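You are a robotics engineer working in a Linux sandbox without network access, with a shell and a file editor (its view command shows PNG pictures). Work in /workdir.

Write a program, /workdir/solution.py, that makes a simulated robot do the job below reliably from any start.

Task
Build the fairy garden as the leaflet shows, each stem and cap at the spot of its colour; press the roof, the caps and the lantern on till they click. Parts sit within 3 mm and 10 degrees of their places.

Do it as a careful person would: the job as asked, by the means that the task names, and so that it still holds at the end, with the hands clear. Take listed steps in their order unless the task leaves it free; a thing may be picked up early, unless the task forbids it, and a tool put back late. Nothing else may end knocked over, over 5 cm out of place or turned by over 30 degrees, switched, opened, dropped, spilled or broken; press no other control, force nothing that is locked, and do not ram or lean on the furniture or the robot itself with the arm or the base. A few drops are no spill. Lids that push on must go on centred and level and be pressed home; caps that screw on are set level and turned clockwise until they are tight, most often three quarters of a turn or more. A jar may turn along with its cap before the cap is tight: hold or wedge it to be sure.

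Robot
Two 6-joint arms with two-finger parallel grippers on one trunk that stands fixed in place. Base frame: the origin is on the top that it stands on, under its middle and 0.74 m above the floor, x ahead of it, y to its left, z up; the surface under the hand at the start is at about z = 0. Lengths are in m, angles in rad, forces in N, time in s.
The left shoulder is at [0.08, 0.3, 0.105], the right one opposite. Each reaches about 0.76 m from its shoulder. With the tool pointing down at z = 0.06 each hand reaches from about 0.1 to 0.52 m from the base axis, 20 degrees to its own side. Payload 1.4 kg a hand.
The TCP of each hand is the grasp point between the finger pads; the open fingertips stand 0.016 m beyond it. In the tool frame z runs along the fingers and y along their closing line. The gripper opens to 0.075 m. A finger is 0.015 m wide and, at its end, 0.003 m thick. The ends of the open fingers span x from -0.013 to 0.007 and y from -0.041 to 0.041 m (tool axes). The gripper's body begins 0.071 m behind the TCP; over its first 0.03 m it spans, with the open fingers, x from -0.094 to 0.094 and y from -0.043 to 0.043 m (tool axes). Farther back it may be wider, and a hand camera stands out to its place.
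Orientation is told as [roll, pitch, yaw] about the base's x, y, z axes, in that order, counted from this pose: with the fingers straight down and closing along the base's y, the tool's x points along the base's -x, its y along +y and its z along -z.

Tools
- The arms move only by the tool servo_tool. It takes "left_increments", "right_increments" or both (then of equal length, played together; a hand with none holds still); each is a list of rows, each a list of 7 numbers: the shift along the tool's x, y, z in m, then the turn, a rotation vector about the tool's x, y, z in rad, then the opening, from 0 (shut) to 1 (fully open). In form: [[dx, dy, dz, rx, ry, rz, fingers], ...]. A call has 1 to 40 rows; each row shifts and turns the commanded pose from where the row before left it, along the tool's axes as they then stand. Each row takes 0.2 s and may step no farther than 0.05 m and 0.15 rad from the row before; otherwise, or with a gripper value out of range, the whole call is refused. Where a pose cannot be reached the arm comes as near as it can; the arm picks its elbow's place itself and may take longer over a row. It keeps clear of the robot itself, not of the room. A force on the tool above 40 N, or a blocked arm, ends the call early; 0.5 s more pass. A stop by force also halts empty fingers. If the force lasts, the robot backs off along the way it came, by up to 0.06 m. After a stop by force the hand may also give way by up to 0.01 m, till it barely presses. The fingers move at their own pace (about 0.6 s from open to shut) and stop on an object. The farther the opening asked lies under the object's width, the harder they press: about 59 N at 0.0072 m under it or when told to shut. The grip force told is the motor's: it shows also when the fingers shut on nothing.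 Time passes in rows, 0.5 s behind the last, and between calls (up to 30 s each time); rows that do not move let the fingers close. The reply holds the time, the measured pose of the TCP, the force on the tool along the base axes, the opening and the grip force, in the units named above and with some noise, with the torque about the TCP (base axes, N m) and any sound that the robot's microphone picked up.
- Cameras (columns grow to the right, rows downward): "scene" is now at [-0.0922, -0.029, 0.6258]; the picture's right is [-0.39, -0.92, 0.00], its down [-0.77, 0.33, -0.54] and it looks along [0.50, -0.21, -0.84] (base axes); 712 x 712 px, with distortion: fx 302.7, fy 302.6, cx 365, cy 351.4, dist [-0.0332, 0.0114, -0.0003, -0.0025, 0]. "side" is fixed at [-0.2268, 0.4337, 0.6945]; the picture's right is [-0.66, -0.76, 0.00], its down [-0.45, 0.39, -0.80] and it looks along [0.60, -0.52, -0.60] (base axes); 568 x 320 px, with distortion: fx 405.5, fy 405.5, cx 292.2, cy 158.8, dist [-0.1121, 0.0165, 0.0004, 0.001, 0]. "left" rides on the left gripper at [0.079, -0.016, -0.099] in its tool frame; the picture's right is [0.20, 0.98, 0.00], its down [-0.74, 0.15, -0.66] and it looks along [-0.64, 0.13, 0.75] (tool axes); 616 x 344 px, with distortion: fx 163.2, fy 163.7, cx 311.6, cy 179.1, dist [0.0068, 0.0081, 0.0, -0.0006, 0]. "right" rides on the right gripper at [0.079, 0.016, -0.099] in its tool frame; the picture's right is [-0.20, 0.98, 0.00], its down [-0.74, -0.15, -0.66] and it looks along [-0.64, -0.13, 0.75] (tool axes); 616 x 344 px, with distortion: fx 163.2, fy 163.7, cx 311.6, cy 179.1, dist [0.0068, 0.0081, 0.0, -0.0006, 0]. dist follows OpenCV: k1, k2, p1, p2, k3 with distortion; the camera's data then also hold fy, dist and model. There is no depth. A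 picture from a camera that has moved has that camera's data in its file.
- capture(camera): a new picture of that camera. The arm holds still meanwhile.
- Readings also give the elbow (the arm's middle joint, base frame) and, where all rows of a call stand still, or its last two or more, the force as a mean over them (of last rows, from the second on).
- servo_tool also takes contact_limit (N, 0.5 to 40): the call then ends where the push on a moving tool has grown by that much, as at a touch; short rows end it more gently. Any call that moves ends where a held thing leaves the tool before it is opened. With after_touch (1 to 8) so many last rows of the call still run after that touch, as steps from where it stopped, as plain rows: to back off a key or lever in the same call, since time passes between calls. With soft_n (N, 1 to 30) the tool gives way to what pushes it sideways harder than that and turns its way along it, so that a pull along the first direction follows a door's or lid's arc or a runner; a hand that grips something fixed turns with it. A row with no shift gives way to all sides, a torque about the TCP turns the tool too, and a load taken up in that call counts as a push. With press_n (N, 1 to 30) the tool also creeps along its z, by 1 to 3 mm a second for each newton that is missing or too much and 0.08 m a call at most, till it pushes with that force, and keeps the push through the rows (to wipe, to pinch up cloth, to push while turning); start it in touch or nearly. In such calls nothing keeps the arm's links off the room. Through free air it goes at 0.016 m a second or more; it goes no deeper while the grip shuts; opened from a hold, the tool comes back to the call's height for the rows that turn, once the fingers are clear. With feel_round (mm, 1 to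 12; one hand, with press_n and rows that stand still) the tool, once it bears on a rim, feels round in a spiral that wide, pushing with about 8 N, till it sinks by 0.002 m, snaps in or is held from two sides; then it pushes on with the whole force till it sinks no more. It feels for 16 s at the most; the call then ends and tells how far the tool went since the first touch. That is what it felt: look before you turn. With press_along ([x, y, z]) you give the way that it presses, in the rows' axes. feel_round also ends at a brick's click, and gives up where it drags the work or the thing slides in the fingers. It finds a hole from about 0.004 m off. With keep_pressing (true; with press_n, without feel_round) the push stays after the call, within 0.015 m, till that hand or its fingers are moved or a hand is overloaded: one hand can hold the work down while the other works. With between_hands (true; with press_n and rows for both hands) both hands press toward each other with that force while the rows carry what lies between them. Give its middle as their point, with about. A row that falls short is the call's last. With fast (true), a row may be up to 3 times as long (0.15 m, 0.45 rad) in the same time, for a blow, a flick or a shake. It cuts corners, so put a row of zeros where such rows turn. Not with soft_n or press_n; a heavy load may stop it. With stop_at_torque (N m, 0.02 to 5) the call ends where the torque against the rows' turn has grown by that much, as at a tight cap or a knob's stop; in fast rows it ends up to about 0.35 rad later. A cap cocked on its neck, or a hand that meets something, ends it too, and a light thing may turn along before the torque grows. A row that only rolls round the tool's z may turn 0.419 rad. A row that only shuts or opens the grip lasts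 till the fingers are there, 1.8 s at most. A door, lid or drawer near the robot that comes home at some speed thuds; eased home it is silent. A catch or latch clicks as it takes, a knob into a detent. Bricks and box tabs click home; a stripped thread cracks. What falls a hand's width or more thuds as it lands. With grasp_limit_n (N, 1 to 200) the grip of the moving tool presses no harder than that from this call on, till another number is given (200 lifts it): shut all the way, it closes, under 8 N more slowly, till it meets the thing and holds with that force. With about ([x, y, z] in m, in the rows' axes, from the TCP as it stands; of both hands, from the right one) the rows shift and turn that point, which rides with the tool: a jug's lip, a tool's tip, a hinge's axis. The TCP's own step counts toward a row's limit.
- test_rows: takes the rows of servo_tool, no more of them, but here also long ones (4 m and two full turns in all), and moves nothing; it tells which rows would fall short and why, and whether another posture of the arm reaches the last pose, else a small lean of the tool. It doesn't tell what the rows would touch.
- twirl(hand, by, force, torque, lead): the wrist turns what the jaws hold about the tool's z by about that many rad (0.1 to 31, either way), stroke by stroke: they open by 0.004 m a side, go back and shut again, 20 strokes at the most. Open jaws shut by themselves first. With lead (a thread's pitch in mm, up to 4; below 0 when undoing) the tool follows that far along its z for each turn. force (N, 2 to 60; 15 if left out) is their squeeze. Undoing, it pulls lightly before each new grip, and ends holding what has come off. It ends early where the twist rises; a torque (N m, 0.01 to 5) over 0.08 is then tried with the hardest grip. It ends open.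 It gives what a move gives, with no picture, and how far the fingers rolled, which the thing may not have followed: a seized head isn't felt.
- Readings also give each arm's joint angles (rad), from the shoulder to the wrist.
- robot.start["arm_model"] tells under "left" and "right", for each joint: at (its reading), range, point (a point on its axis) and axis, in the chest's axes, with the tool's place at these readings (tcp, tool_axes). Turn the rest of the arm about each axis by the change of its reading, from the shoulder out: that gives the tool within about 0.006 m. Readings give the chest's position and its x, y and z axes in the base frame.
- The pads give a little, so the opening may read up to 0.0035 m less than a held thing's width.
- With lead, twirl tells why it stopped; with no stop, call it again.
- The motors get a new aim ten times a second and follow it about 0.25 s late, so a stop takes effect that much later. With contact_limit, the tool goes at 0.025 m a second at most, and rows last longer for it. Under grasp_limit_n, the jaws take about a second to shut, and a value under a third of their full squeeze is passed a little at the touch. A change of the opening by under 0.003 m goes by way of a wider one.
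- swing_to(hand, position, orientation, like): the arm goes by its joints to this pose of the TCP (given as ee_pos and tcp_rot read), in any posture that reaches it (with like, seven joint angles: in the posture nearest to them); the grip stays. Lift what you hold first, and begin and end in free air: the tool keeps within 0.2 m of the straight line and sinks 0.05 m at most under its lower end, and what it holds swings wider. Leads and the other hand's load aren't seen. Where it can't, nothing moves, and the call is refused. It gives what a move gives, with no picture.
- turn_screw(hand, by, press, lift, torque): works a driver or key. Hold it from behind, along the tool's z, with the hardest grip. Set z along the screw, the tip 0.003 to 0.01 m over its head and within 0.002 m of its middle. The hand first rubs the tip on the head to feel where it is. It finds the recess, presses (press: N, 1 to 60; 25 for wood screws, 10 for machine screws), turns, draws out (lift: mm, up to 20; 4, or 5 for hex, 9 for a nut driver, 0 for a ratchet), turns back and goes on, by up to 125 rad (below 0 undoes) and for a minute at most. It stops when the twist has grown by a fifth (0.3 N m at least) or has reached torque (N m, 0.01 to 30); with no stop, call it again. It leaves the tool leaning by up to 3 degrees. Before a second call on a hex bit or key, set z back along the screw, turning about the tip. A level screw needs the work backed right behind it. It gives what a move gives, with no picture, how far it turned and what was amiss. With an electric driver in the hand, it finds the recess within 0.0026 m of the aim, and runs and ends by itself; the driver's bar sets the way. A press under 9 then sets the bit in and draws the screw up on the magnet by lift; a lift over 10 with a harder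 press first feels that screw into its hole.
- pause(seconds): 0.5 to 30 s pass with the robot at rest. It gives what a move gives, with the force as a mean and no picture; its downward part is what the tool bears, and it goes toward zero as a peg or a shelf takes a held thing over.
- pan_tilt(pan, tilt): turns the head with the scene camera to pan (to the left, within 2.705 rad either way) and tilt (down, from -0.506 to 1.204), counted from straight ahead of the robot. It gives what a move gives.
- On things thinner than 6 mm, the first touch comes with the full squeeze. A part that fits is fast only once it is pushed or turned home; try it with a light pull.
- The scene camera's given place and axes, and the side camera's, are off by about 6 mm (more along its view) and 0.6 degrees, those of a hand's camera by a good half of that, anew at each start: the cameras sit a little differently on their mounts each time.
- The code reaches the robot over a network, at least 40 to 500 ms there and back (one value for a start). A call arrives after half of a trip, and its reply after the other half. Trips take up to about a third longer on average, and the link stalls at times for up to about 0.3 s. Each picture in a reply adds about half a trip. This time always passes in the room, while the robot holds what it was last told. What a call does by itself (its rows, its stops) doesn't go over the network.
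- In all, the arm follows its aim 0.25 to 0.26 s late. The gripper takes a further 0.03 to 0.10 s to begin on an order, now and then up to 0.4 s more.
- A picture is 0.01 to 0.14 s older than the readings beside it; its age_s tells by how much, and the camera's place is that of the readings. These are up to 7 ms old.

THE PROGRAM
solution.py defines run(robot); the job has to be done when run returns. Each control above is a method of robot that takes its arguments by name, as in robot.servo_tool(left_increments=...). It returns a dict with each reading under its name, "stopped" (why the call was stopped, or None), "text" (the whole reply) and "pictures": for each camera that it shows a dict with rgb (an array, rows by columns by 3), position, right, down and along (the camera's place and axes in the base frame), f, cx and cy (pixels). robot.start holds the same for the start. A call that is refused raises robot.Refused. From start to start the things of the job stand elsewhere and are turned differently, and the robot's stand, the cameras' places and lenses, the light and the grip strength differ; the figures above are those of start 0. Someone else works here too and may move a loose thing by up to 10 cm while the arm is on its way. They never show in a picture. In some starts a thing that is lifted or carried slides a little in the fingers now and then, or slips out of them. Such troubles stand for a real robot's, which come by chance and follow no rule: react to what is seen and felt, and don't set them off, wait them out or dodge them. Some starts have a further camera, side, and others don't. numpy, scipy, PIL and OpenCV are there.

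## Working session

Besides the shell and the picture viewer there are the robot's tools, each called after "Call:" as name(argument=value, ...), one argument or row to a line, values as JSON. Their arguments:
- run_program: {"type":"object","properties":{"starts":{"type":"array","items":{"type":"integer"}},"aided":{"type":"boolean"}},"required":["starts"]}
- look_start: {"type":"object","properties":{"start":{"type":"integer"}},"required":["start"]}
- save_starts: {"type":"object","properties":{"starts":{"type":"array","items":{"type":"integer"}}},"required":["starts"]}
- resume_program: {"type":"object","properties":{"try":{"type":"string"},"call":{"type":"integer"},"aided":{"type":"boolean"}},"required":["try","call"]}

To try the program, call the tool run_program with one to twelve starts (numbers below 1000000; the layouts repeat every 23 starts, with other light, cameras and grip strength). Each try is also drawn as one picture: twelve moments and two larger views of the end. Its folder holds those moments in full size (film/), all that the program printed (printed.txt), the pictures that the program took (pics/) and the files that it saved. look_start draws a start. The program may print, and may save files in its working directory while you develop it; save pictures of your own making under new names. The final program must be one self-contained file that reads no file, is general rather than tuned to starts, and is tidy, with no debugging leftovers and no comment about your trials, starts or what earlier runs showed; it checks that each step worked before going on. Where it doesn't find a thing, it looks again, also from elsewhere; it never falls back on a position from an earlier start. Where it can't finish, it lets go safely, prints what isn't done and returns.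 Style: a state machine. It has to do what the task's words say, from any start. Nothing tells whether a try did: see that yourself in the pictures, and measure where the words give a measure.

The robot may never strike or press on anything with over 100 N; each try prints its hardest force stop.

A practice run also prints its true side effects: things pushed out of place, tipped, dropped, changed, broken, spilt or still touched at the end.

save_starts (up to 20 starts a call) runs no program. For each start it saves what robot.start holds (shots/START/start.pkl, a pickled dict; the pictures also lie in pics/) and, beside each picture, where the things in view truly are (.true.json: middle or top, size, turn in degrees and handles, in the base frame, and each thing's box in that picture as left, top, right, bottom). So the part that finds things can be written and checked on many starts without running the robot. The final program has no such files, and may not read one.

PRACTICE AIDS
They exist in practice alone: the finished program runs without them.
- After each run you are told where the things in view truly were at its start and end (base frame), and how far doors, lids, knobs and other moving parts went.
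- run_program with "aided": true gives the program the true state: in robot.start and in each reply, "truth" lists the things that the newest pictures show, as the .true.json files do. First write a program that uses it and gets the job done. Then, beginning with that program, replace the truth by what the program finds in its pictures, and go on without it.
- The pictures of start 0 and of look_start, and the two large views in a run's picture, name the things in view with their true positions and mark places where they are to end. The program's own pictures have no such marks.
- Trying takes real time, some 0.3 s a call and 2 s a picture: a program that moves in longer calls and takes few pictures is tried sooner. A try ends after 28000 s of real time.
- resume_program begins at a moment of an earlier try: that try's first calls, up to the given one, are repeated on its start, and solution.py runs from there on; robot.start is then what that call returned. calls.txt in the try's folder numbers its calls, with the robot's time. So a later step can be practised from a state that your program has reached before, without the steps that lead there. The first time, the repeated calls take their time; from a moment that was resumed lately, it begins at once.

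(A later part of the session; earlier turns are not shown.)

```bash
cd /workdir && cat src/70_job.py
```

```text
# ---------------------------------------------------------------- the job

HOVER = 0.0035
MOST_MISSES = 22
MOST_ATTEMPTS = 9


class Job:
    """The state machine: each state is a method that returns the next one."""

    def __init__(self, robot):
        self.robot = robot
        self.table = Table()
        self.arms = [Arm(robot, "right"), Arm(robot, "left")]
        self.views, self.scene, self.surveyed, self.setbacks = [], None, False, 0
        self.part = self.grip = self.spot = self.held = self.mouth = self.board = None

    # ------------------------------------------------------------ moving

    def solids(self, arm, without=()):
        other, = (each for each in self.arms if each is not arm)
        middles, radii = other.body.balls(other.q, other.opening)
        return self.table.known(without) + self.table.clutter + [
            Solid(shift(*middle), 0, 0, radius, radius, -radius) for middle, radius in zip(middles[0], radii + 0.015) if radius > 0.033]

    def travel(self, arm, goal):
        """Takes the arm, with what it holds, to a posture, high over all that stands about."""
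        load, without = None, []
        if self.held is not None:
            points = apply(self.held, self.part.cloud)
            points = points[np.unique((points / 0.012).round(), axis=0, return_index=True)[1]]
            load, without = np.c_[points, np.full(len(points), 0.004)], [self.part]
        solids = self.solids(arm, without) + [Solid(shift(), 2, 2, 0, HEADROOM - 0.012)]
        way = None
        if arm.chain.margin(goal) > 0.025:
            way = arm.body.route(arm.q, goal, solids, max(arm.opening, arm.grip), load, 0.014 if arm.calibrated else 0.025)
        if way is None:
            raise Trouble("no free way")
        path = []
        for a, b in zip([arm.q] + way, way):
            path += path[-1:] + arm.sweep(a, b)
        arm.follow(path)

    def tuck(self, arm, swings=np.arange(-1.1, 0.5, 0.1)):
        """Folds an arm and swings it to the first of these angles where it has room."""
        postures = np.array([(swing, -0.5, 1.95, 1.35, np.pi / 2, 0) for swing in swings])
        self.travel(arm, postures[arm.body.room(postures, self.solids(arm), FULL_OPENING, enough=0.03).round(3).argmax()])

    def go_down(self, berth, tool, above=0.0):
        """Lowers the hand along a berth's way."""
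        arm = self.arm
        middle = shift(z=berth.lift) @ tool
        arm.follow(arm.line(middle))
        arm.settle(middle, leeway(np.clip(berth.room / MM / 2, 1, 3), 5, 2, 2), rounds=2)
        arm.follow(arm.line(shift(z=above) @ tool, 0.006))

    def go_up(self, berth):
        arm = self.arm
        low = arm.tool(arm.q)
        clear, middle, high = shift(z=0.009) @ low, shift(z=berth.lift) @ low, berth.way(low)[2]
        path = arm.line(clear, 0.004) + arm.line(middle, 0.008, clear)
        arm.follow(path + (list(np.linspace(path[-1], high, 5)[1:]) if arm.chain.margin(high) > 0 else []))

    # ------------------------------------------------------------ looking

    def overview(self, picture=None):
        """A view from the head, with what the arms hide marked in it."""
        view = View(picture or self.robot.capture(camera="scene")["pictures"]["scene"])
        for arm in self.arms:
            middles, radii = arm.body.balls(arm.q, arm.opening)
            middles, radii = np.r_[middles[0], arm.chain.points[:2]], np.r_[radii, 0.05, 0.055]
            for middle, radius in zip(apply(inverse(view.pose), middles), radii + 0.01):
                cv2.circle(view.bare, np.int32(view.pixels(middle)), int(view.focal[0] * radius / max(middle[2], 0.1)), 0.1, -1)
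        view.hide([])
        return view

    def postures(self, arm, places):
        """Free postures with the fingers at these places, turned at random."""
        turns = arm.body.random.uniform((-0.3, -0.7, -1.7), (0.3, 0.25, 1.7), (len(places), 3))
        swings = np.arctan2(places[:, 1] - arm.chain.foot[1], places[:, 0] - arm.chain.foot[0])
        q = arm.solve(np.array([flat(*place[:2], swing, place[2]) @ tool_pose(0, roll, pitch) @ flat(0, 0, spin)
                                for place, swing, (roll, pitch, spin) in zip(places, swings, turns)]))
        q = q[arm.chain.margin(q) > 0.06]
        return q[arm.body.room(q, self.solids(arm), FULL_OPENING) > 0.025]

    def best_views(self, cells, count):
        """Postures from which the hand camera sees these places well."""
        arm = self.arm
        places = arm.body.random.choice(cells, 1200) + arm.body.random.uniform((-0.15, -0.15, 0.1), (0.1, 0.15, 0.2), (1200, 3))
        q = self.postures(arm, places)
        points = carry(inverse(arm.chain.camera(q)), cells)
        values = sample(arm.lens.free, arm.lens.pixels(points)) * np.clip((0.45 - norm(points)) / 0.2, 0, 1)
        eyes, need, chosen = arm.chain.camera(q)[:, :3, 3], np.ones(len(cells)), []
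        for _ in range(count):
            chosen.append((values @ need).argmax())
            need *= 1 - 0.7 * values[chosen[-1]]
            values *= np.minimum(norm(eyes - eyes[chosen[-1]]) / 0.1, 1)[:, None]
        return sorted(q[chosen], key=lambda posture: posture[0])

    def look(self, posture, learn=False):
        """Takes a picture from a posture; with `learn`, it improves the arm's calibration."""
        arm, table = self.arm, self.table
        arm.grip = FULL_OPENING
        self.travel(arm, posture)
        view = arm.picture()
        board = table.sight(view, 0.04) if learn else None
        if board is None and not arm.calibrated:
            board = table.sight(view, 0.12)
        if board is not None:
            seen, spell = inverse(board) @ view.pose, arm.sightings[-1][3] if arm.sightings else 0
            if arm.sightings and norm(between(table.board, board)[:2]) > 0.012 + 0.03 / len(arm.sightings):
                spell += 1
                table.move_board(board)
            arm.sightings.append((view.q, view.lag, seen, spell))
            arm.chain.calibrate(arm.sightings, table.board)
            arm.hand = inverse(arm.chain.mount @ step(arm.chain.errors[21:]))
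            board = levelled(arm.chain.camera(view.q, view.lag) @ inverse(seen))
            if self.surveyed:
                arm.chain.frame = table.board @ inverse(board) @ arm.chain.frame
            else:
                table.board = board
            view.pose = arm.chain.camera(view.q, view.lag)
        return view

    def look_round(self, learn=False):
        """Views of the whole table round the garden base."""
        board = self.table.board
        x, y = np.mgrid[0.08:0.6:0.03, -0.38:0.39:0.03].reshape(2, -1)
        cells = np.c_[x, y + board[1, 3], 0 * x]
        cells = cells[(abs(apply(inverse(board), cells)[:, :2]) > BOARD_HALF * MM).any(1)]
        return [self.look(posture, learn) for posture in self.best_views(cells, 7)]

    def sight_board(self):
        """A new view; notes the garden base as it lies to the hand just now."""
        table, view = self.table, self.arm.picture()
        if self.held is not None:
            self.part.pose = view.pose @ self.arm.hand @ self.held
        board = table.sight(view)
        if board is None:
            board = table.sight(view, 0.12)
            if board is not None:
                table.move_board(board)
                board = table.sight(view)
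        LOG("sight", board=board, old=table.board)  #dev
        if board is None:
            raise Trouble("the garden base is out of sight")
        table.move_board(board)
        self.board = board
        return view

    def fit_held(self, view, spread, slacks=(2, 1, 1, 0, 0, 0)):
        """The held part's pose in the fingers as a view shows it, if it may be off by `spread`, and how well it fits."""
        part, tool = self.part, view.pose @ self.arm.hand
        self.table.unhide(view, part)
        T, quality = fit_shape([view], part.shape, tool @ self.held, spread_about(self.grip.pinch, spread), slacks,
                               floor=self.table.floor(tool @ self.held))
        LOG("measure", name=part.name, quality=quality / part.usual_fit, old=tool @ self.held, T=T, tool=tool, pinch=self.grip.pinch, loose=len(slacks) > 6)  #dev
        return inverse(tool) @ T, quality / part.usual_fit

    def in_hand(self):
        """How unsure a part's pose in the fingers is: the pads square it and set it in their middle."""
        return sigmas(1.8, 0.3, 0.9, 0.2, 0.1, 2 if self.part.period == 360 and not self.part.flat_sided else 0.05)

    def check_held(self, view):
        """Measures the held part again, and makes sure that it hasn't slid or tipped far in the fingers."""
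        near, quality = self.fit_held(view, self.in_hand())
        far, best = self.fit_held(view, sigmas(5, 0.3, 5, 0.2, 15, 0.05), (5, 4, 3, 3, 2, 2, 1, 1, 0, 0))
        slide = between(near @ self.grip.pinch, far @ self.grip.pinch)
        self.held = near
        if best > quality + 0.09 and (norm(slide[:3]) > 0.005 or norm(slide[3:]) > 0.09):
            self.held = far
            raise Trouble("it has slid in the fingers")

    def sits(self, part, view):
        """Whether a view shows a part in its place in the garden."""
        self.table.unhide(view, part)
        seat = self.board @ part.seat
        T, quality = fit_shape([view], part.shape, seat, sigmas(3, 3, 0, 0.3, 0.3, 3 * bool(part.period)),
                               (2, 1, 1, 0, 0), floor=self.table.floor(part.pose))
        LOG("verify", name=part.name, quality=quality / part.usual_fit, T=T, old=seat, clicked=self.arm.clicked, worth=self.table.worth(view, part, seat), pinch=self.grip and self.grip.pinch)  #dev
        return quality > 0.35 * part.usual_fit and norm(between(seat, T)[:3]) < 0.005

    def missing(self, parts, count):
        """Looks at seated parts from several sides; returns those that no good view shows in their places."""
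        table, verdicts = self.table, {part: [] for part in parts}
        for posture in self.best_views(np.array([apply(part.pose, part.middle) for part in parts]), count):
            self.travel(self.arm, posture)
            try:
                view = self.sight_board()
            except Trouble:
                continue
            for part in parts:
                table.unhide(view, part)
                if table.worth(view, part, part.pose) > 0.3:
                    verdicts[part].append(self.sits(part, view))
        return [part for part in parts if len(verdicts[part]) > 1 and not any(verdicts[part])]

    # ------------------------------------------------------------ planning

    def best_grip(self, part, start, goal, rolls, costs=0.0, without=(), slant=0.0):
        """The best grip of either arm that takes a part from a pose to a goal, or None."""
        best = None
        for arm in self.arms:
            solids = self.solids(arm, [part, *without]) if arm is self.arm else self.table.known([part, *without]) + self.table.clutter
            for grip in find_grips(arm, part, start, goal, rolls, costs + np.zeros(len(rolls)), solids, slant):
                grip.score -= 4 * (not arm.calibrated) + (arm is not self.arm) + 6 * sum(grip.likeness(old) for old in part.failures if old)
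                if best is None or grip.score > best.score:
                    best = grip
        return best

    def last_grip(self, part, start):
        """The best grip that takes a part from a pose to its place in the garden, or None."""
        return self.best_grip(part, start, self.table.board @ part.goal, part.rolls)

    def stopover(self, part, without=()):
        """A free spot where a part is easier to take, stood up if it has fallen, and the grip that takes it there."""
        tilt, best = tilt_of(part.pose), (-np.inf, None, None)
        angles = [0] if part.stands() else np.r_[np.linspace(0, 0.75 * part.brink, 4), part.rests[(0 < part.rests) & (part.rests < tilt - 0.1)]]
        turns = [(turn, angle) for turn in np.radians(ALL_ROUND) for angle in np.union1d(angles, np.negative(angles))]
        rolls = np.array([flat(0, 0, turn) @ part.tipped(angle) for turn, angle in turns])
        costs = [3 * abs(wrap(turn, np.radians(part.period or 15))) + 20 * abs(angle) for turn, angle in turns]
        for slant in (0, 0.25, -0.25, 0.45, -0.45):
            for number, place in enumerate(self.table.free_spots(part)[:8]):
                spot = flat(*place, yaw_of(self.table.board))
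                grip = self.best_grip(part, part.pose, spot, rolls, costs, without, slant)
                onward = grip and self.last_grip(part, levelled(spot @ grip.roll))
                if onward or grip and not part.stands():
                    best = max(best, (grip.score + (onward.score if onward else -20), spot, grip), key=lambda each: each[0])
                if best[0] > -20 - 5 * number:
                    return best[1:]
        return best[1:]

    def goal(self, board):
        """The pose to which the part is being brought."""
        return (board @ self.part.goal if self.spot is None else self.spot) @ self.grip.roll

    # ------------------------------------------------------------ states

    def find_room(self):
        table, view = self.table, self.overview(self.robot.start["pictures"]["scene"])
        for pan in (-0.5, 0.0, -1.0, 0.6):
            if table.find_board(view):
                break
            self.robot.pan_tilt(pan=pan, tilt=1.0)
            view = self.overview()
        if table.board is None:
            return self.report
        table.take_as_crowded()
        table.place_wall([view])
        self.tuck(self.arms[1], [-1.0])
        self.tuck(self.arm)
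        self.scene = self.overview()
        table.find_board(self.scene)
        table.place_wall([self.scene])
        table.place_leaflet(self.scene)
        return self.calibrate

    def calibrate(self):
        arm = self.arm
        extent = np.array([0.22, 0.11, 0.05] if self.surveyed else [0.12, 0.07, 0.035])
        places = arm.body.random.uniform(-extent, extent, (int(10000 * extent[0]), 3)) + (0.095 + extent[2]) * UP
        q = self.postures(arm, apply(self.table.board, places))
        cameras = inverse(arm.chain.camera(q)) @ self.table.board
        points = carry(cameras, BOARD_EDGES[0][::9])
        shown = (sample(arm.lens.free, arm.lens.pixels(points)) * (norm(points) < 0.35)).mean(1)
        chosen, q = [q[shown.argmax()]], q[shown >= max(np.median(shown), 0.6 * shown.max())]
        for _ in range(6):
            chosen.append(q[norm((q[:, None] - chosen) * [1, 1, 1, 1, 1, 0.5]).min(1).argmax()])
        self.views = [self.look(posture, learn=True) for posture in chosen[:1] + sorted(chosen[1:], key=lambda each: each[5])]
        if len(arm.sightings) < 5:
            raise Trouble("the garden base is out of sight")
        arm.calibrated = True
        return self.choose if self.surveyed else self.survey

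    def survey(self):
        arm, table = self.arm, self.table
        table.place_wall([table.register(self.scene)])
        table.place_leaflet(self.scene)
        self.views += self.look_round(learn=True)
        for view in self.views:
            view.pose = arm.chain.camera(view.q, view.lag)
        overviews = [table.register(view) for view in (self.scene, self.overview())]
        table.place_leaflet(overviews[0])
        table.place_wall(overviews[1:])
        table.place_wall(self.views, refine=True)
        LOG("wall", T=table.fixtures["wall"].pose if "wall" in table.fixtures else None)  #dev
        table.find_parts(self.views + overviews)
        self.views, self.scene, self.surveyed = [], None, True
        return self.choose

    def choose(self):
        for parts in self.table.steps:
            waiting = [part for part in parts if part.seat is None and len(part.failures) + part.moves < MOST_ATTEMPTS
                       and (part.after is None or part.after.seat is not None)]
            if waiting:
                self.part, self.grip, self.setbacks = min(waiting, key=lambda part: len(part.failures)), None, 0
                return self.seek if self.part.pose is None else self.plan
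        self.part = self.grip = None
        return self.inspect

    def seek(self):
        table = self.table
        places = [part.last_place for part in table.parts if part.pose is None and part.last_place is not None]
        if self.part.racked and table.rack is not None:
            places.append(table.rack[:3, 3])
        if places:
            ring = np.pad(np.r_[0.04 * circle(6), 0.1 * circle(12)], ((0, 0), (0, 1)))
            views = [self.look(posture) for posture in self.best_views(np.concatenate([ring + place for place in places]), 3)]
            table.find_parts(views + [table.register(self.overview())], everywhere=False)
        if self.part.pose is None:
            views = self.look_round()
            self.tuck(self.arm)
            table.find_parts(views + [table.register(self.overview())])
        if self.part.pose is None:
            self.part.moves += 2
            raise Trouble("not found")
        return self.plan

    def plan(self):
        part = self.part
        self.spot, self.grip = None, self.last_grip(part, part.pose) if part.stands() or part.racked else None
        if self.grip is None:
            self.spot, self.grip = self.stopover(part)
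        return self.make_room if self.grip is None else self.get_ready

    def make_room(self):
        """Moves the nearest loose part away, if it is such parts that keep the fingers off."""
        part = self.part
        away = {other: norm(other.pose[:3, 3] - part.pose[:3, 3]) - other.radius for other in self.table.parts
                if other is not part and other.pose is not None and other.seat is None}
        near = sorted((other for other in away if away[other] < 0.11), key=away.get)
        if part.failures and self.stopover(part, near)[1]:
            for other in near:
                self.spot, self.grip = self.stopover(other)
                if self.grip:
                    self.part, part.moves = other, part.moves + 1
                    return self.get_ready
        if part.failures:
            part.doubt()
        raise Trouble("no way to grip it")

    def get_ready(self):
        LOG("grip", name=self.part.name, score=self.grip.score, hold=self.grip.hold, side=self.grip.arm.side, spot=self.spot, rooms=(self.grip.pick.room, self.grip.place.room), roll=self.grip.roll, start=self.part.pose)  #dev
        if self.grip.arm is not self.arm:
            self.tuck(self.arm)
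            self.arm = self.grip.arm
        return self.approach if self.arm.calibrated else self.calibrate

    def approach(self):
        part, table, grip, arm = self.part, self.table, self.grip, self.arm
        arm.grip = grip.pick.opening
        self.travel(arm, grip.pick.way(part.pose @ grip.onset)[2])
        before, view = part.pose, arm.picture()
        if not table.review(view, part):
            part.moves += 0.5
            return self.seek if part.moves < MOST_ATTEMPTS else self.choose
        if part.period and not part.flat_sided and part.stands():
            table.unhide(view, part)
            part.pose = table.match_turn(part, [view], part.pose)
        LOG("above", name=part.name, T=part.pose, old=before)  #dev
        change = between(before, part.pose)
        if norm(change[:3]) > 0.008 or norm(change[3:]) > 0.15:
            part.moves += 0.5
            return self.plan if part.moves < MOST_ATTEMPTS else self.choose
        return self.grasp

    def grasp(self):
        part, grip, arm = self.part, self.grip, self.arm
        tool = part.pose @ grip.onset
        self.go_down(grip.pick, tool, 0.001)
        if arm.settle(tool, leeway(1.2, 1, 0.7, 1.2), PAD, 3) > 1.8 and arm.settle(tool, leeway(2.2, 1.8, 1.3, 2.2), PAD) > 1.6:
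            raise Trouble("the fingers don't get round it")
        arm.set_grip(0)
        LOG("grasp", name=part.name, old=tool, tool=arm.tool(), opening=arm.opening)  #dev
        if not -0.006 < arm.opening - grip.width < 0.004 or arm.opening < 0.001:
            if part.failures or not part.stands():
                part.doubt()
            raise Trouble("not gripped")
        view = arm.picture()
        tool, pinch = view.pose @ arm.hand, part.pose @ grip.pinch
        squared = between(pinch, tool @ inverse(grip.hold) @ grip.pinch) * [0, 1, 0, 1, 0, part.flat_sided or part.period == 60]
        self.held = inverse(tool) @ pinch @ step(squared) @ inverse(grip.pinch)
        self.held, _ = self.fit_held(view, self.in_hand())
        self.go_up(grip.pick)
        return self.carry

    def carry(self):
        part, grip, arm = self.part, self.grip, self.arm
        self.travel(arm, grip.place.way(self.goal(self.table.board) @ inverse(self.held))[2])
        if self.spot is not None:
            return self.set_down
        before, view = self.table.board, self.sight_board()
        if norm(between(before, self.board)[:2]) > 0.012:
            return self.carry
        self.check_held(view)
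        self.mouth, arm.clicked = Mouth(part, unit(part.pose[:3, 3] - view.pose[:3, 3]) @ self.board[:3, :3]), False
        self.go_down(grip.place, self.goal(self.board) @ inverse(self.held), part.lead + HOVER + 0.001)
        return self.align

    def hover(self, rounds):
        """Holds the part so that the shoulder will lower it onto the likeliest place of its peg, ring or slot."""
        part, arm, foot = self.part, self.arm, self.held[:3, 3]
        way, turn = arm.arc(foot)
        slant = np.eye(6)
        slant[:2, 2] = way[:2]
        weights = leeway(0.55 * part.play / MM, 1.5, 1, 0.5 if part.flat_sided else 2) @ slant
        touching = arm.line(self.goal(self.board @ shift(*self.mouth.aim + part.lead * UP)) @ inverse(self.held))[-1]
        return arm.settle(arm.tool(touching - HOVER * turn), weights, foot, rounds)

    def offset(self):
        """Where the held part seems to be from its goal, in the garden base's axes."""
        return (inverse(self.board @ self.part.goal) @ self.arm.tool() @ self.held)[:3, 3]

    def height(self):
        """How far the held part is over its goal."""
        return self.offset()[2] - self.mouth.aim[2]

    def align(self):
        self.hover(2)
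        view = self.sight_board()
        if self.mouth.misses == 0:
            self.held, _ = self.fit_held(view, self.in_hand() / 100)
        left = self.hover(4)
        LOG("align", left=left)  #dev
        return self.probe

    def probe(self):
        part, arm, foot = self.part, self.arm, self.held[:3, 3]
        depth = np.clip(7 / (arm.chain.STIFFNESS @ arm.arc(foot)[1] ** 2), 0.004, 0.0065)
        landing = self.offset() + (self.height() - part.lead) * arm.arc(foot)[0] @ self.board[:3, :3]  #dev
        for _ in range(2):
            arm.dip(max(self.height() - part.lead, 0) + depth, foot)
            sunk = part.lead - self.height()
            LOG("probe", name=part.name, sunk=sunk, n=self.mouth.misses, landing=landing, at=self.offset(), force=arm.force, aim=self.mouth.aim, part=inverse(self.board) @ arm.tool() @ self.held, pinch=self.grip.pinch)  #dev
            if sunk > 0.0045 or arm.clicked:
                return self.press
            if sunk < 0.0015:
                break
        self.sight_board()
        chance = self.mouth.touched(self.offset(), False)
        LOG("touch", at=self.offset(), chance=chance, lead=part.lead)  #dev
        if chance > 0.35:
            return self.press
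        self.mouth.aim_anew()
        return self.back_off

    def back_off(self):
        arm = self.arm
        lift = self.part.lead + HOVER + 0.001 - self.height()
        arm.follow(arm.rise(lift, 0.004) if lift > 0.008 else [arm.q - lift * arm.arc(self.held[:3, 3])[1]])
        if self.mouth.misses >= MOST_MISSES:
            raise Trouble("it doesn't go in")
        return self.align

    def press(self):
        part, arm = self.part, self.arm
        if self.height() > 0.0015 and not arm.clicked:
            arm.follow(arm.line(shift(z=-self.height()) @ arm.tool(arm.q), 0.003))
        for force in (7, 12, 18, 25) if part.clicks else (5, 10):
            if arm.clicked or force > 12 and self.height() > 0.003 or force == 10 and self.height() < 0.0005:
                break
            arm.push(force, self.held[:3, 3])
            LOG("press", name=part.name, asked=force, force=arm.force, at=self.offset(), clicked=arm.clicked)  #dev
        arm.relax()
        if arm.clicked:
            return self.release
        self.held, _ = self.fit_held(self.sight_board(), self.in_hand() / 4)
        chance = self.mouth.touched(self.offset(), True)
        LOG("seated", at=self.offset(), chance=chance)  #dev
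        if chance > 0.5 and not part.clicks:
            return self.release
        self.mouth.aim_anew(aside=0.1 < chance < 0.5)
        return self.back_off

    def set_down(self):
        arm, tool = self.arm, self.goal(self.table.board) @ inverse(self.held)
        self.go_down(self.grip.place, tool, HOVER)
        arm.settle(shift(z=HOVER) @ tool, leeway(4, 2, 1, 4), PAD)
        arm.dip(arm.tool()[2, 3] - tool[2, 3] + 0.003, PAD)
        return self.release

    def release(self):
        part, table, arm = self.part, self.table, self.arm
        if self.spot is None:
            part.pose, part.seat = self.goal(table.board), part.goal @ self.grip.roll
        else:
            part.pose, part.moves = levelled(arm.tool() @ self.held), part.moves + 0.5
            if tilt_of(self.grip.roll) > 0.1:
                part.lose()
        self.held = None
        arm.set_grip(self.grip.place.opening)
        self.go_up(self.grip.place)
        return self.verify if self.spot is None else self.choose

    def verify(self):
        if not self.sits(self.part, self.sight_board()) and self.missing([self.part], 3):
            self.part.lose()
            raise Trouble("it isn't in its place")
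        return self.choose

    def recover(self):
        """After a trouble: lifts the hand out, and goes on by what it still holds."""
        part, arm = self.part, self.arm
        if self.held is not None:
            arm.set_grip(0)
            if arm.opening < 0.001:
                part.pose, self.held = arm.tool() @ self.held, None
                part.lose()
        if self.held is None and arm.grip == 0:
            arm.set_grip(min(arm.opening + 0.012, FULL_OPENING))
        lowest = apply(arm.tool(), FINGERTIPS if self.held is None else apply(self.held, part.cloud))[:, 2].min()
        arm.follow(arm.rise(max(HEADROOM - lowest, 0.015), 0.008))
        return self.find_room if not self.surveyed else self.choose if self.held is None else self.put_aside

    def put_aside(self):
        part, grip, solids = self.part, self.grip, self.solids(self.arm, [self.part])
        turns = np.radians(ALL_ROUND)
        for place in self.table.free_spots(part)[self.setbacks - 1:]:
            spots = np.array([flat(*place, yaw_of(self.table.board) + turn) for turn in turns])
            reach = Reach(self.arm, spots @ grip.roll @ inverse(self.held), grip.width, grip.place.lift, 0, solids)
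            best = np.argmax(reach.score - abs(wrap(turns)))
            if np.isfinite(reach.score[best]):
                self.spot, grip.place = spots[best], reach.berth(best)
                return self.carry
        return self.let_go

    def let_go(self):
        """The last resort: lowers the held part on the spot till it bears on something, and opens the fingers."""
        part, arm = self.part, self.arm
        for _ in range(40):
            before = arm.tool()[2, 3]
            arm.dip(0.006, PAD)
            if before - arm.tool()[2, 3] < 0.003:
                break
        part.pose, self.held = arm.tool() @ self.held, None
        part.lose()
        return self.recover

    def inspect(self):
        self.arm.grip = FULL_OPENING
        seated = [part for part in self.table.parts if part.seat is not None]
        gone = self.missing(seated, 4) if seated and not self.setbacks else []
        for part in gone:
            part.lose()
            part.failures.append(None)
        return self.choose if gone else self.finish

    def finish(self):
        self.tuck(self.arm)
        return self.report

    def report(self):
        left = [part.name for part in self.table.parts if part.seat is None]
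        print("not done: " + ", ".join(left) if left else "the garden is built")

    def after_trouble(self, trouble):
        """The state that follows one that has failed."""
        LOG("trouble", text=str(trouble))  #dev
        print(f"{self.part.name if self.part else 'garden'}: {trouble}")
        self.setbacks += 1
        if self.part:
            self.part.failures.append(self.grip)
        return self.report if self.setbacks > 7 else self.let_go if self.setbacks > 4 and self.held is not None else self.recover


def run(robot):
    job = Job(robot)
    state = job.find_room
    while state:
        LOG("state", state=state.__name__, name=job.part and job.part.name)  #dev
        try:
            state = state()
        except (Trouble, robot.Refused, ValueError) as trouble:
            if isinstance(trouble, ValueError): import traceback; print(traceback.format_exc()[-400:])  #dev
            state = job.after_trouble(trouble)
```

```bash
cd /workdir && cat src/00_head.py src/50_arm.py src/55_grip.py
```

```text
"""Builds the fairy garden with two soft arms, guided by the hand cameras.

Poses are 4 x 4 matrices in metres. The kit's tables are in millimetres.
"""
import cv2
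import numpy as np
from scipy import ndimage
from scipy.optimize import least_squares, linear_sum_assignment
from scipy.sparse.csgraph import dijkstra
from scipy.spatial.transform import Rotation

MM = 0.001
UP = np.array([0.0, 0.0, 1.0])
TOOL_DOWN = np.diag([-1.0, 1.0, -1.0])


# ---------------------------------------------------------------- geometry

def rot(vector):
    return cv2.Rodrigues(np.asarray(vector, float))[0]


def rotvec(matrix):
    return Rotation.from_matrix(matrix).as_rotvec()


def pose(rotation=None, place=(0.0, 0.0, 0.0)):
    T = np.eye(4)
    if rotation is not None:
        T[:3, :3] = rotation
    T[:3, 3] = place
    return T


def shift(x=0.0, y=0.0, z=0.0):
    return pose(None, (x, y, z))


def flat(x, y, yaw, z=0.0):
    return pose(rot(UP * yaw), (x, y, z))


def step(six):
    """The pose made of a shift and a rotation vector."""
    return pose(rot(six[3:]), six[:3])


def inverse(T):
    return np.linalg.inv(T)


def between(A, B):
    """Shift and rotation vector that lead from A to B, in A's axes."""
    D = inverse(A) @ B
    return np.r_[D[:3, 3], rotvec(D[:3, :3])]


def apply(T, points):
    return np.asarray(points) @ T[:3, :3].T + T[:3, 3]


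def carry(poses, points):
    """The same points as each of many poses puts them."""
    return points @ np.swapaxes(poses[..., :3, :3], -1, -2) + poses[..., None, :3, 3]


def yaw_of(T):
    return np.arctan2(T[..., 1, 0], T[..., 0, 0])


def tilt_of(T):
    return np.arccos(np.clip(T[..., 2, 2], -1, 1))


def levelled(T, z=0.0):
    return flat(T[0, 3], T[1, 3], yaw_of(T), z)


def wrap(angle, period=2 * np.pi):
    return (angle + period / 2) % period - period / 2


def norm(vectors):
    return np.linalg.norm(vectors, axis=-1)


def unit(vectors):
    return vectors / (norm(vectors)[..., None] + 1e-12)


def circle(count, start=0.0):
    angles = start + np.arange(count) * 2 * np.pi / count
    return np.c_[np.cos(angles), np.sin(angles)]


def tool_pose(place, roll=0.0, pitch=0.0, yaw=0.0):
    return pose(rot(UP * yaw) @ rot([0, pitch, 0]) @ rot([roll, 0, 0]) @ TOOL_DOWN, place)




# ---------------------------------------------------------------- moving a soft arm

class Trouble(Exception):
    """A step didn't work out."""


def leeway(aside, up, tilt, turn):
    """Turns a pose's offset into shares of what is allowed, which is given in millimetres and degrees."""
    return np.diag(np.diag(sigmas(aside, aside, up, tilt, tilt, turn)) ** -0.5)


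class Arm:
    """Drives one arm by joint angles, making up for the friction in its joints."""

    # How far a joint trails its aim: by itself, for each N m that it bears, and after a brisk move.
    FRICTION = np.array([[7, 2, 9, 8, 11, 13], [0, 3.7, 2, 3.4, 0, 0], [0, 0, 2, 8, 6, 5]]) / 1000
    DROOP = np.array([0, 2.3, 3.4, 0, 0, 0]) / 1000
    RUN_UP = np.array([10, 10, 11, 12, 12, 12]) / 1000
    SCATTER = np.array([1, 1, 1.6, 1, 0.7, 1]) / 1000
    PLAY = 0.0015

    def __init__(self, robot, side):
        self.robot, self.side = robot, side
        self.chain = Chain(side, robot.start["arm_model"][side]["range"])
        self.body = Body(self.chain)
        self.q, self.lag, self.clicked = None, np.zeros(6), False
        self.read(robot.start)
        self.aim, self.rows_left, self.grip = self.chain.forward(self.q), 0, FULL_OPENING
        self.trim = np.zeros((2, 6))
        self.lens = View(robot.start["pictures"][side])
        self.white = self.lens.white
        self.chain.mount = inverse(self.chain.forward(self.q)) @ self.lens.told
        self.hand = inverse(self.chain.mount)
        self.mark_hand(self.lens)
        self.sightings, self.calibrated = [], False

    def read(self, reply):
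        """Takes in a reply; the joint angles are sharpened by the finer reading of the tool's pose."""
        q = np.delete(reply[self.side + "_joint angles"], 2)
        told = tool_pose(reply[self.side + "_ee_pos"], *reply[self.side + "_tcp_rot"])
        T = self.chain.forward(q)
        weights = np.array([6, 6, 6, 1, 1, 1])
        gap = np.r_[told[:3, 3] - T[:3, 3], rotvec(told[:3, :3] @ T[:3, :3].T)] * weights
        J = self.chain.jacobian(q) * weights[:, None]
        q += np.linalg.solve(J.T @ J + np.eye(6), J.T @ gap)
        if self.q is not None:
            self.lag = np.where(abs(q - self.q) > 1.5 * self.PLAY, np.sign(q - self.q), self.lag)
        self.q, self.opening = q, reply[self.side + "_opening"]
        self.clicked |= "snap" in str(reply.get("heard"))
        self.force = np.array(reply[self.side + "_contact_force"])  #dev

    def tool(self, q=None):
        """Where the fingers truly are, now or at the joint angles q."""
        return (self.chain.camera(self.q, self.lag) if q is None else self.chain.camera(q)) @ self.hand

    def solve(self, T):
        """Joint angles that truly bring the fingers to T (one pose or many); NaN out of reach."""
        q = self.chain.backward(T)
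        for _ in range(3):
            known = np.nan_to_num(q)
            q = self.chain.backward(T @ inverse(self.tool(known)) @ self.chain.forward(known)) + 0 * q[..., 1:2]
        return q

    def anchor(self):
        """Gives the arm a known aim where it stands: rows count from the last aim, and their errors add up."""
        q = np.clip(self.q - self.DROOP, self.chain.low + 0.03, self.chain.high - 0.03)
        aim = self.chain.forward(q)
        angles = Rotation.from_matrix(aim[:3, :3] @ TOOL_DOWN).as_euler("xyz")
        try:
            self.read(self.robot.swing_to(hand=self.side, position=aim[:3, 3].tolist(), orientation=angles.tolist(),
                                          like=np.insert(q, 2, 0).tolist()))
            self.aim, self.rows_left = aim, 40
        except self.robot.Refused:
            self.rows_left = 1

    def send(self, aims):
        """Runs through joint aims; raises Trouble where the robot stops the arm."""
        rows = []
        for q in aims:
            T = self.chain.forward(np.clip(q - self.DROOP, self.chain.low + 0.01, self.chain.high - 0.01))
            whole = between(self.aim, T)
            for left in range(int(max(norm(whole[:3]) / 0.049, norm(whole[3:]) / 0.148)) + 1, 0, -1):
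                row = (between(self.aim, T) / left).round(4)
                rows.append(row.tolist() + [self.grip / FULL_OPENING])
                self.aim = self.aim @ step(row)
        self.rows_left -= len(rows)
        for first in range(0, len(rows), 40):
            reply = self.robot.servo_tool(**{self.side + "_increments": rows[first:first + 40]})
            self.read(reply)
            if reply["stopped"] or "out of reach" in reply["text"]:
                self.aim, self.rows_left = self.chain.forward(self.q), 0
                if reply["stopped"]:
                    raise Trouble(reply["stopped"])
                self.anchor()
                break

    def drag(self, q, pace=1.0):
        """How far the joints trail their aims when they come up to q by steps of `pace`."""
        alone, by_load, by_pace = self.FRICTION
        return alone + by_load * abs(self.chain.burden(q)) + by_pace * np.minimum(abs(pace) / 0.02, 1)

    def follow(self, path):
        """Runs through joint angles, each joint's aim leading it by its friction."""
        if self.rows_left <= 0:
            self.anchor()
        aims, last, lead = [], self.q, np.zeros(6)
        for q in path:
            lead = np.clip(lead + (q - last) / 0.003, -1, 1)
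            aims.append(q + lead * self.drag(q, q - last))
            last = q
        self.send(aims + [aims[-1], aims[-1], last])
        self.lag = np.where(abs(lead) == 1, lead, self.lag)
        LOG("follow", e=self.q - last, lead=lead, q=last)  #dev
        if norm(between(self.chain.forward(last), self.chain.forward(self.q))[:3]) > 0.014:
            raise Trouble("the arm was held up")

    def line(self, T, pace=0.015, start=None):
        """Joint angles along the straight way to T."""
        start = self.tool(self.q) if start is None else start
        whole = between(start, T)
        count = int(max(norm(whole[:3]) / pace, norm(whole[3:]) / 0.12)) + 1
        path = self.solve(np.array([start @ step(whole * (i + 1) / count) for i in range(count)]))
        if self.chain.margin(path).min() < 0:
            raise Trouble("out of reach")
        return list(path)

    def rise(self, height, pace):
        """Joint angles that lift the tool: straight up where the arm can, else by the shoulder alone."""
        path, count = [self.q], int(height / pace) + 1
        for _ in range(count):
            q = self.solve(shift(z=height / count) @ self.tool(path[-1]))
            free = self.chain.margin(q) > 0.02 and self.body.own_room(q, self.opening) > 0
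            path.append(q if free else path[-1] - height / count * self.arc(PAD)[1])
        return path[1:]

    def sweep(self, start, goal):
        """Joint angles along the straight way in joint space."""
        tools = self.chain.forward(np.linspace(start, goal, 9))
        steps = np.array([between(a, b) for a, b in zip(tools, tools[1:])])
        count = int(8 * max(norm(steps[:, :3]).max() / 0.04, norm(steps[:, 3:]).max() / 0.13)) + 1
        return list(np.linspace(start, goal, count + 1)[1:])

    def arc(self, point):
        """How a point of the tool moves while the shoulder alone lowers it by one unit, and the shoulder's turn for that."""
        way = self.chain.jacobian(self.q, point)[:3, 1]
        return way / -way[2], np.eye(6)[1] / -way[2]

    def dip(self, depth, point):
        """Lowers the tool softly by the shoulder alone, while friction holds the other joints."""
        turn = self.arc(point)[1]
        aims = [self.q + turn * each + np.sign(turn) * self.drag(self.q) for each in np.linspace(0.002, depth, 5)]
        self.send(aims + aims[-1:])

    def push(self, force, point):
        """Presses a point of the tool straight down."""
        aim = self.chain.pressing(self.q, force, point)
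        self.send([(self.q + aim) / 2, aim, aim])

    def relax(self):
        self.send([self.q, self.q])

    def settle(self, T, weights, point=(0.0, 0.0, 0.0), rounds=4):
        """Nudges a few joints at a time, each with a run-up from above, till a point of the tool is where T puts it.

        Returns the share of the leeway by which it is still off.
        """
        for left in range(rounds, -1, -1):
            now = self.tool()
            gap = weights @ np.r_[apply(T, point) - apply(now, point), rotvec(T[:3, :3] @ now[:3, :3].T)]
            if abs(gap).max() < 1 or not left:
                return abs(gap).max()
            if self.rows_left <= 0:
                self.anchor()
            J = self.chain.jacobian(self.q, point)
            choices = np.indices([2] * 6).reshape(6, -1).T[1:]
            effects = weights @ J * choices[:, None]
            turns = np.linalg.pinv(effects) @ gap
            rests = abs(gap - (effects @ turns[..., None])[..., 0])
            best = np.argmin((0.3 * rests ** 2 + 8 * np.maximum(rests - 0.7, 0) ** 2 + effects ** 2 @ self.SCATTER ** 2).sum(1))
            way = choices[best] * np.where(J[2] > 0.01, -1, 1)
            goal = self.q + turns[best] + choices[best] * (way - self.lag) * self.chain.errors[15:21]
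            index, drag = ((way > 0).astype(int), np.arange(6)), self.drag(self.q)
            back, ahead = goal - way * (drag + self.RUN_UP + abs(self.trim[index])), goal + way * (drag + self.trim[index])
            before = self.q  #dev
            self.send([back, back, ahead, ahead, ahead, goal])
            self.lag = np.where(way, way, self.lag)
            LOG("nudge", gap=gap, way=way, wanted=goal - before, e=self.q - goal, trim=self.trim[index], q=goal)  #dev
            self.trim[index] = np.clip(self.trim[index] + 0.4 * way * (goal - self.q), -0.007, 0.007)

        self.grip = float(opening)
        self.send([self.q] * 5)

    def picture(self):
        """A new view of the hand camera, with what the hand hides marked in it."""
        view = View(self.robot.capture(camera=self.side)["pictures"][self.side], self.white)
        self.white = view.white
        view.q, view.lag = self.chain.backward(view.told @ inverse(self.chain.mount)), self.lag
        view.pose = self.chain.camera(view.q, view.lag)
        self.mark_hand(view)
        return view

    def mark_hand(self, view):
        hand = Drawing(view, hand_shape(self.opening), view.pose @ self.hand, 3, fine=1)
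        view.bare[hand.window] = cv2.erode(hand.depth, np.ones((5, 5)))
        view.hide([])


# ---------------------------------------------------------------- choosing a grip

GAPS = np.array([0.011, 0.0075, 0.005])
HEADROOM = 0.078


def holds_on(part, start, turns, width, tips):
    """The poses, in a part's frame, in which the tool can close on it where it stands or lies."""
    middle = apply(start, (tips + 0.006) * UP)
    low = max(middle[2] - 0.006, apply(start, part.cloud)[:, 2].min() + 0.0005)
    turns = [turn for turn in np.radians(turns) if abs(np.cos(turn) * start[2, 1]) < 0.05]
    leans = [tool_pose(0, 0, pitch) @ shift(*-PAD) for pitch in np.linspace(0.9, -0.9, 13 if len(turns) > 2 else 37)]
    leans = np.array([shift(z=-apply(T, FINGERTIPS)[:, 2].min()) @ T for T in leans])
    holds = np.reshape([inverse(start) @ flat(*middle[:2], yaw_of(start) + turn, low) @ leans for turn in turns], (-1, 4, 4))
    x, y, z = np.moveaxis(carry(inverse(holds), part.cloud), -1, 0) / MM
    by_fingers = (z < 16) & (x > np.interp(z, FINGER[:, 0], FINGER[:, 1])) & (x < 8)
    return holds[~(by_fingers & (abs(y) > width / MM / 2 + 3)).any(1)]


def way_out(arm, tools, lift, rise):
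    """Three postures from low to high: straight up by `lift`, then on up to `rise`, backwards if the tool leans far."""
    back = -tools[..., :3, 2]
    way = np.array([tools] * 3)
    way[1:, ..., 2, 3] += lift
    way[2, ..., :3, 3] += (rise - lift) * np.where(back[..., 2:] < 0.87, back / np.maximum(back[..., 2:], 0.5), UP)
    q = arm.solve(way)
    q[2, ..., 3] = np.minimum(q[2, ..., 3], arm.chain.high[3] - 0.08)
    return q


def pinch_of(hold):
    """The frame between the pads, with y along their closing line and z along the part."""
    return pose(np.c_[np.cross(hold[:3, 1], UP), hold[:3, 1], UP], apply(hold, PAD))


class Reach:
    """How well an arm can bring its fingers down to each of many poses, round a part of some width, and press there."""

    def __init__(self, arm, tools, width, lift, ground, solids, force=0.0):
        self.arm, self.lift, self.rise = arm, lift, max(HEADROOM - ground, lift + 0.008)
        _, first, index = np.unique(tools.reshape(-1, 16).round(4) + 0, axis=0, return_index=True, return_inverse=True)
        q = way_out(arm, tools.reshape(-1, 4, 4)[first], lift, self.rise)
        margin = arm.chain.margin(q).min(0)
        strain = abs(np.nan_to_num(q[0]) - arm.chain.ZERO) @ [0, 0, 0, 0, 4, 0.5] + 0.1 / np.maximum(margin, 0.04)
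        rooms, openings, left = np.full(len(first), -1.0), np.zeros(len(first)), np.flatnonzero(margin > 0.04)
        for gap in GAPS[::-1]:
            opening = min(width + 2 * gap, FULL_OPENING)
            room = np.minimum(arm.body.room(q[:, left], solids, opening, enough=0.012).min(0), gap - 0.002)
            left, room = left[room > rooms[left]], room[room > rooms[left]]
            rooms[left], openings[left] = room, opening
            left = left[room > gap - 0.0021]
        free = rooms > 0.001
        if force and free.any():
            strain[free] += np.clip(-arm.body.own_room(arm.chain.pressing(q[0, free], force), width) / MM + 2, 0, force)
        scores = np.where(free, -24 / (rooms / MM + 1.5) - strain, -np.inf)
        self.score, self.room, self.opening = (each[index].reshape(tools.shape[:-2]) for each in (scores, rooms, openings))

    def berth(self, *index):
        return Berth(self.arm, self.opening[index], self.lift, self.rise, self.room[index])


class Berth:
    """How the hand comes down to a part, or goes up from it."""

    def __init__(self, arm, opening, lift, rise, room):
        self.arm, self.opening, self.lift, self.rise, self.room = arm, opening, lift, rise, room

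    def way(self, tool):
        return way_out(self.arm, tool, self.lift, self.rise)


class Grip:
    """A way to take a part up and set it down.

    onset, hold: the tool's pose on the part before and after the fingers shut. roll: the turn it is given where it is set.
    """

    def __init__(self, onset, hold, roll, width, pick, place, score):
        self.arm, self.onset, self.hold, self.pinch, self.roll = pick.arm, onset, hold, pinch_of(hold), roll
        self.width, self.pick, self.place, self.score = width, pick, place, score

    def likeness(self, other):
        return (self.arm is other.arm) * np.exp(-(norm(between(self.hold, other.hold)[3:]) / 0.5) ** 2)


def find_grips(arm, part, start, goal, rolls, costs, solids, slant):
    """The grips by which the arm can take the part from a pose to a goal, where it is turned by one of the rolls.

    slant: the angle at which the fingers' closing line stands to the table at first.
    """
    grips, force = [], 0 if goal[2, 3] == 0 else 14 if part.clicks else 5
    for number, (turns, width, tips) in enumerate(part.grips):
        width, tips = width * MM, tips * MM
        lifts = [max(((part.cloud - tips * UP) @ T[..., 2, :3].T).max() + 0.005, 0.025) for T in (start, rolls)]
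        holds = holds_on(part, start, turns, width, tips)
        pinches = np.reshape([pinch_of(hold) for hold in holds], (-1, 4, 4)) if slant else np.eye(4)
        onsets = pinches @ pose(rot([slant, 0, 0])) @ inverse(pinches) @ holds
        pick = Reach(arm, start @ onsets, width, lifts[0], apply(start, part.cloud)[:, 2].min(), solids)
        level = abs(holds[:, :3, 1] @ rolls[:, 2, :3].T) < 0.05
        pairs = np.argwhere(level & np.isfinite(pick.score)[:, None])
        place = Reach(arm, goal @ rolls[pairs[:, 1]] @ holds[pairs[:, 0]], width, lifts[1], goal[2, 3], solids, force)
        pitches = np.arcsin(holds[:, 2, 0])
        ease = pick.score - 3 * abs(pitches + 0.05) - 12 * np.maximum(-pitches - 0.3, 0) ** 2 - 3 * number
        scores = place.score + ease[pairs[:, 0]] - costs[pairs[:, 1]]
        order = np.argsort(-scores)[:np.isfinite(scores).sum()]
        for n in order[np.unique(pairs[order, 0], return_index=True)[1]]:
            i, k = pairs[n]
            grips.append(Grip(onsets[i], holds[i], rolls[k], width, pick.berth(i), place.berth(n), scores[n]))
    return grips


class Mouth:
    """Where the held part would seem to be if it truly sat in its place, as its touches there show."""

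    CELL = 0.00025
    OFFSETS = (np.stack(np.indices((65, 65, 49)), -1) - [32, 32, 24]) * CELL

    def __init__(self, part, ray):
        """ray: the direction in which the camera sees the part, along which it tells least."""
        along = self.OFFSETS @ ray
        across = norm(self.OFFSETS - along[..., None] * ray)
        self.odds = (1 + (along * max(abs(ray[2]), 0.5) / 0.002) ** 2 + (across / 0.001) ** 2) ** -3
        self.part, self.aim, self.misses = part, np.zeros(3), 0

    def touched(self, place, pressed):
        """Takes in where the part seemed to come to rest. Returns the chance that it is in or, if pressed, home."""
        def near(height):
            return 0.9 / (1 + ((z - height) / 0.7) ** 2) ** 2

        lead, z = self.part.lead / MM, (place[2] - self.OFFSETS[..., 2]) / MM
        fits = 0.9 * np.exp(-(norm(place[:2] - self.OFFSETS[..., :2]) / (self.part.play + 0.0002)) ** 3)
        partway = ((z > -0.5) & (z < lead - 1)) / lead
        inside = self.odds * (fits + 0.02) * (0.85 * near(0) + 0.15 * partway if pressed else partway)
        self.odds = inside + self.odds * ((1 - fits) * near(lead - 0.3) + 0.0002)
        chance = inside[z < (3 if pressed else lead)].sum() / self.odds.sum()
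        self.odds /= self.odds.sum()
        return chance

    def aim_anew(self, aside=False):
        """Aims at the likeliest place or, to learn the height of the rim, beside it."""
        best = blur(self.odds.sum(2), 0.7 * self.part.play / self.CELL).argmax()
        self.aim = np.r_[self.OFFSETS[:, :, 0, :2].reshape(-1, 2)[best] + 0.0025 * aside, (self.odds * self.OFFSETS[..., 2]).sum()]
        self.odds = ndimage.gaussian_filter(self.odds, 0.6)
        self.misses += 1
```

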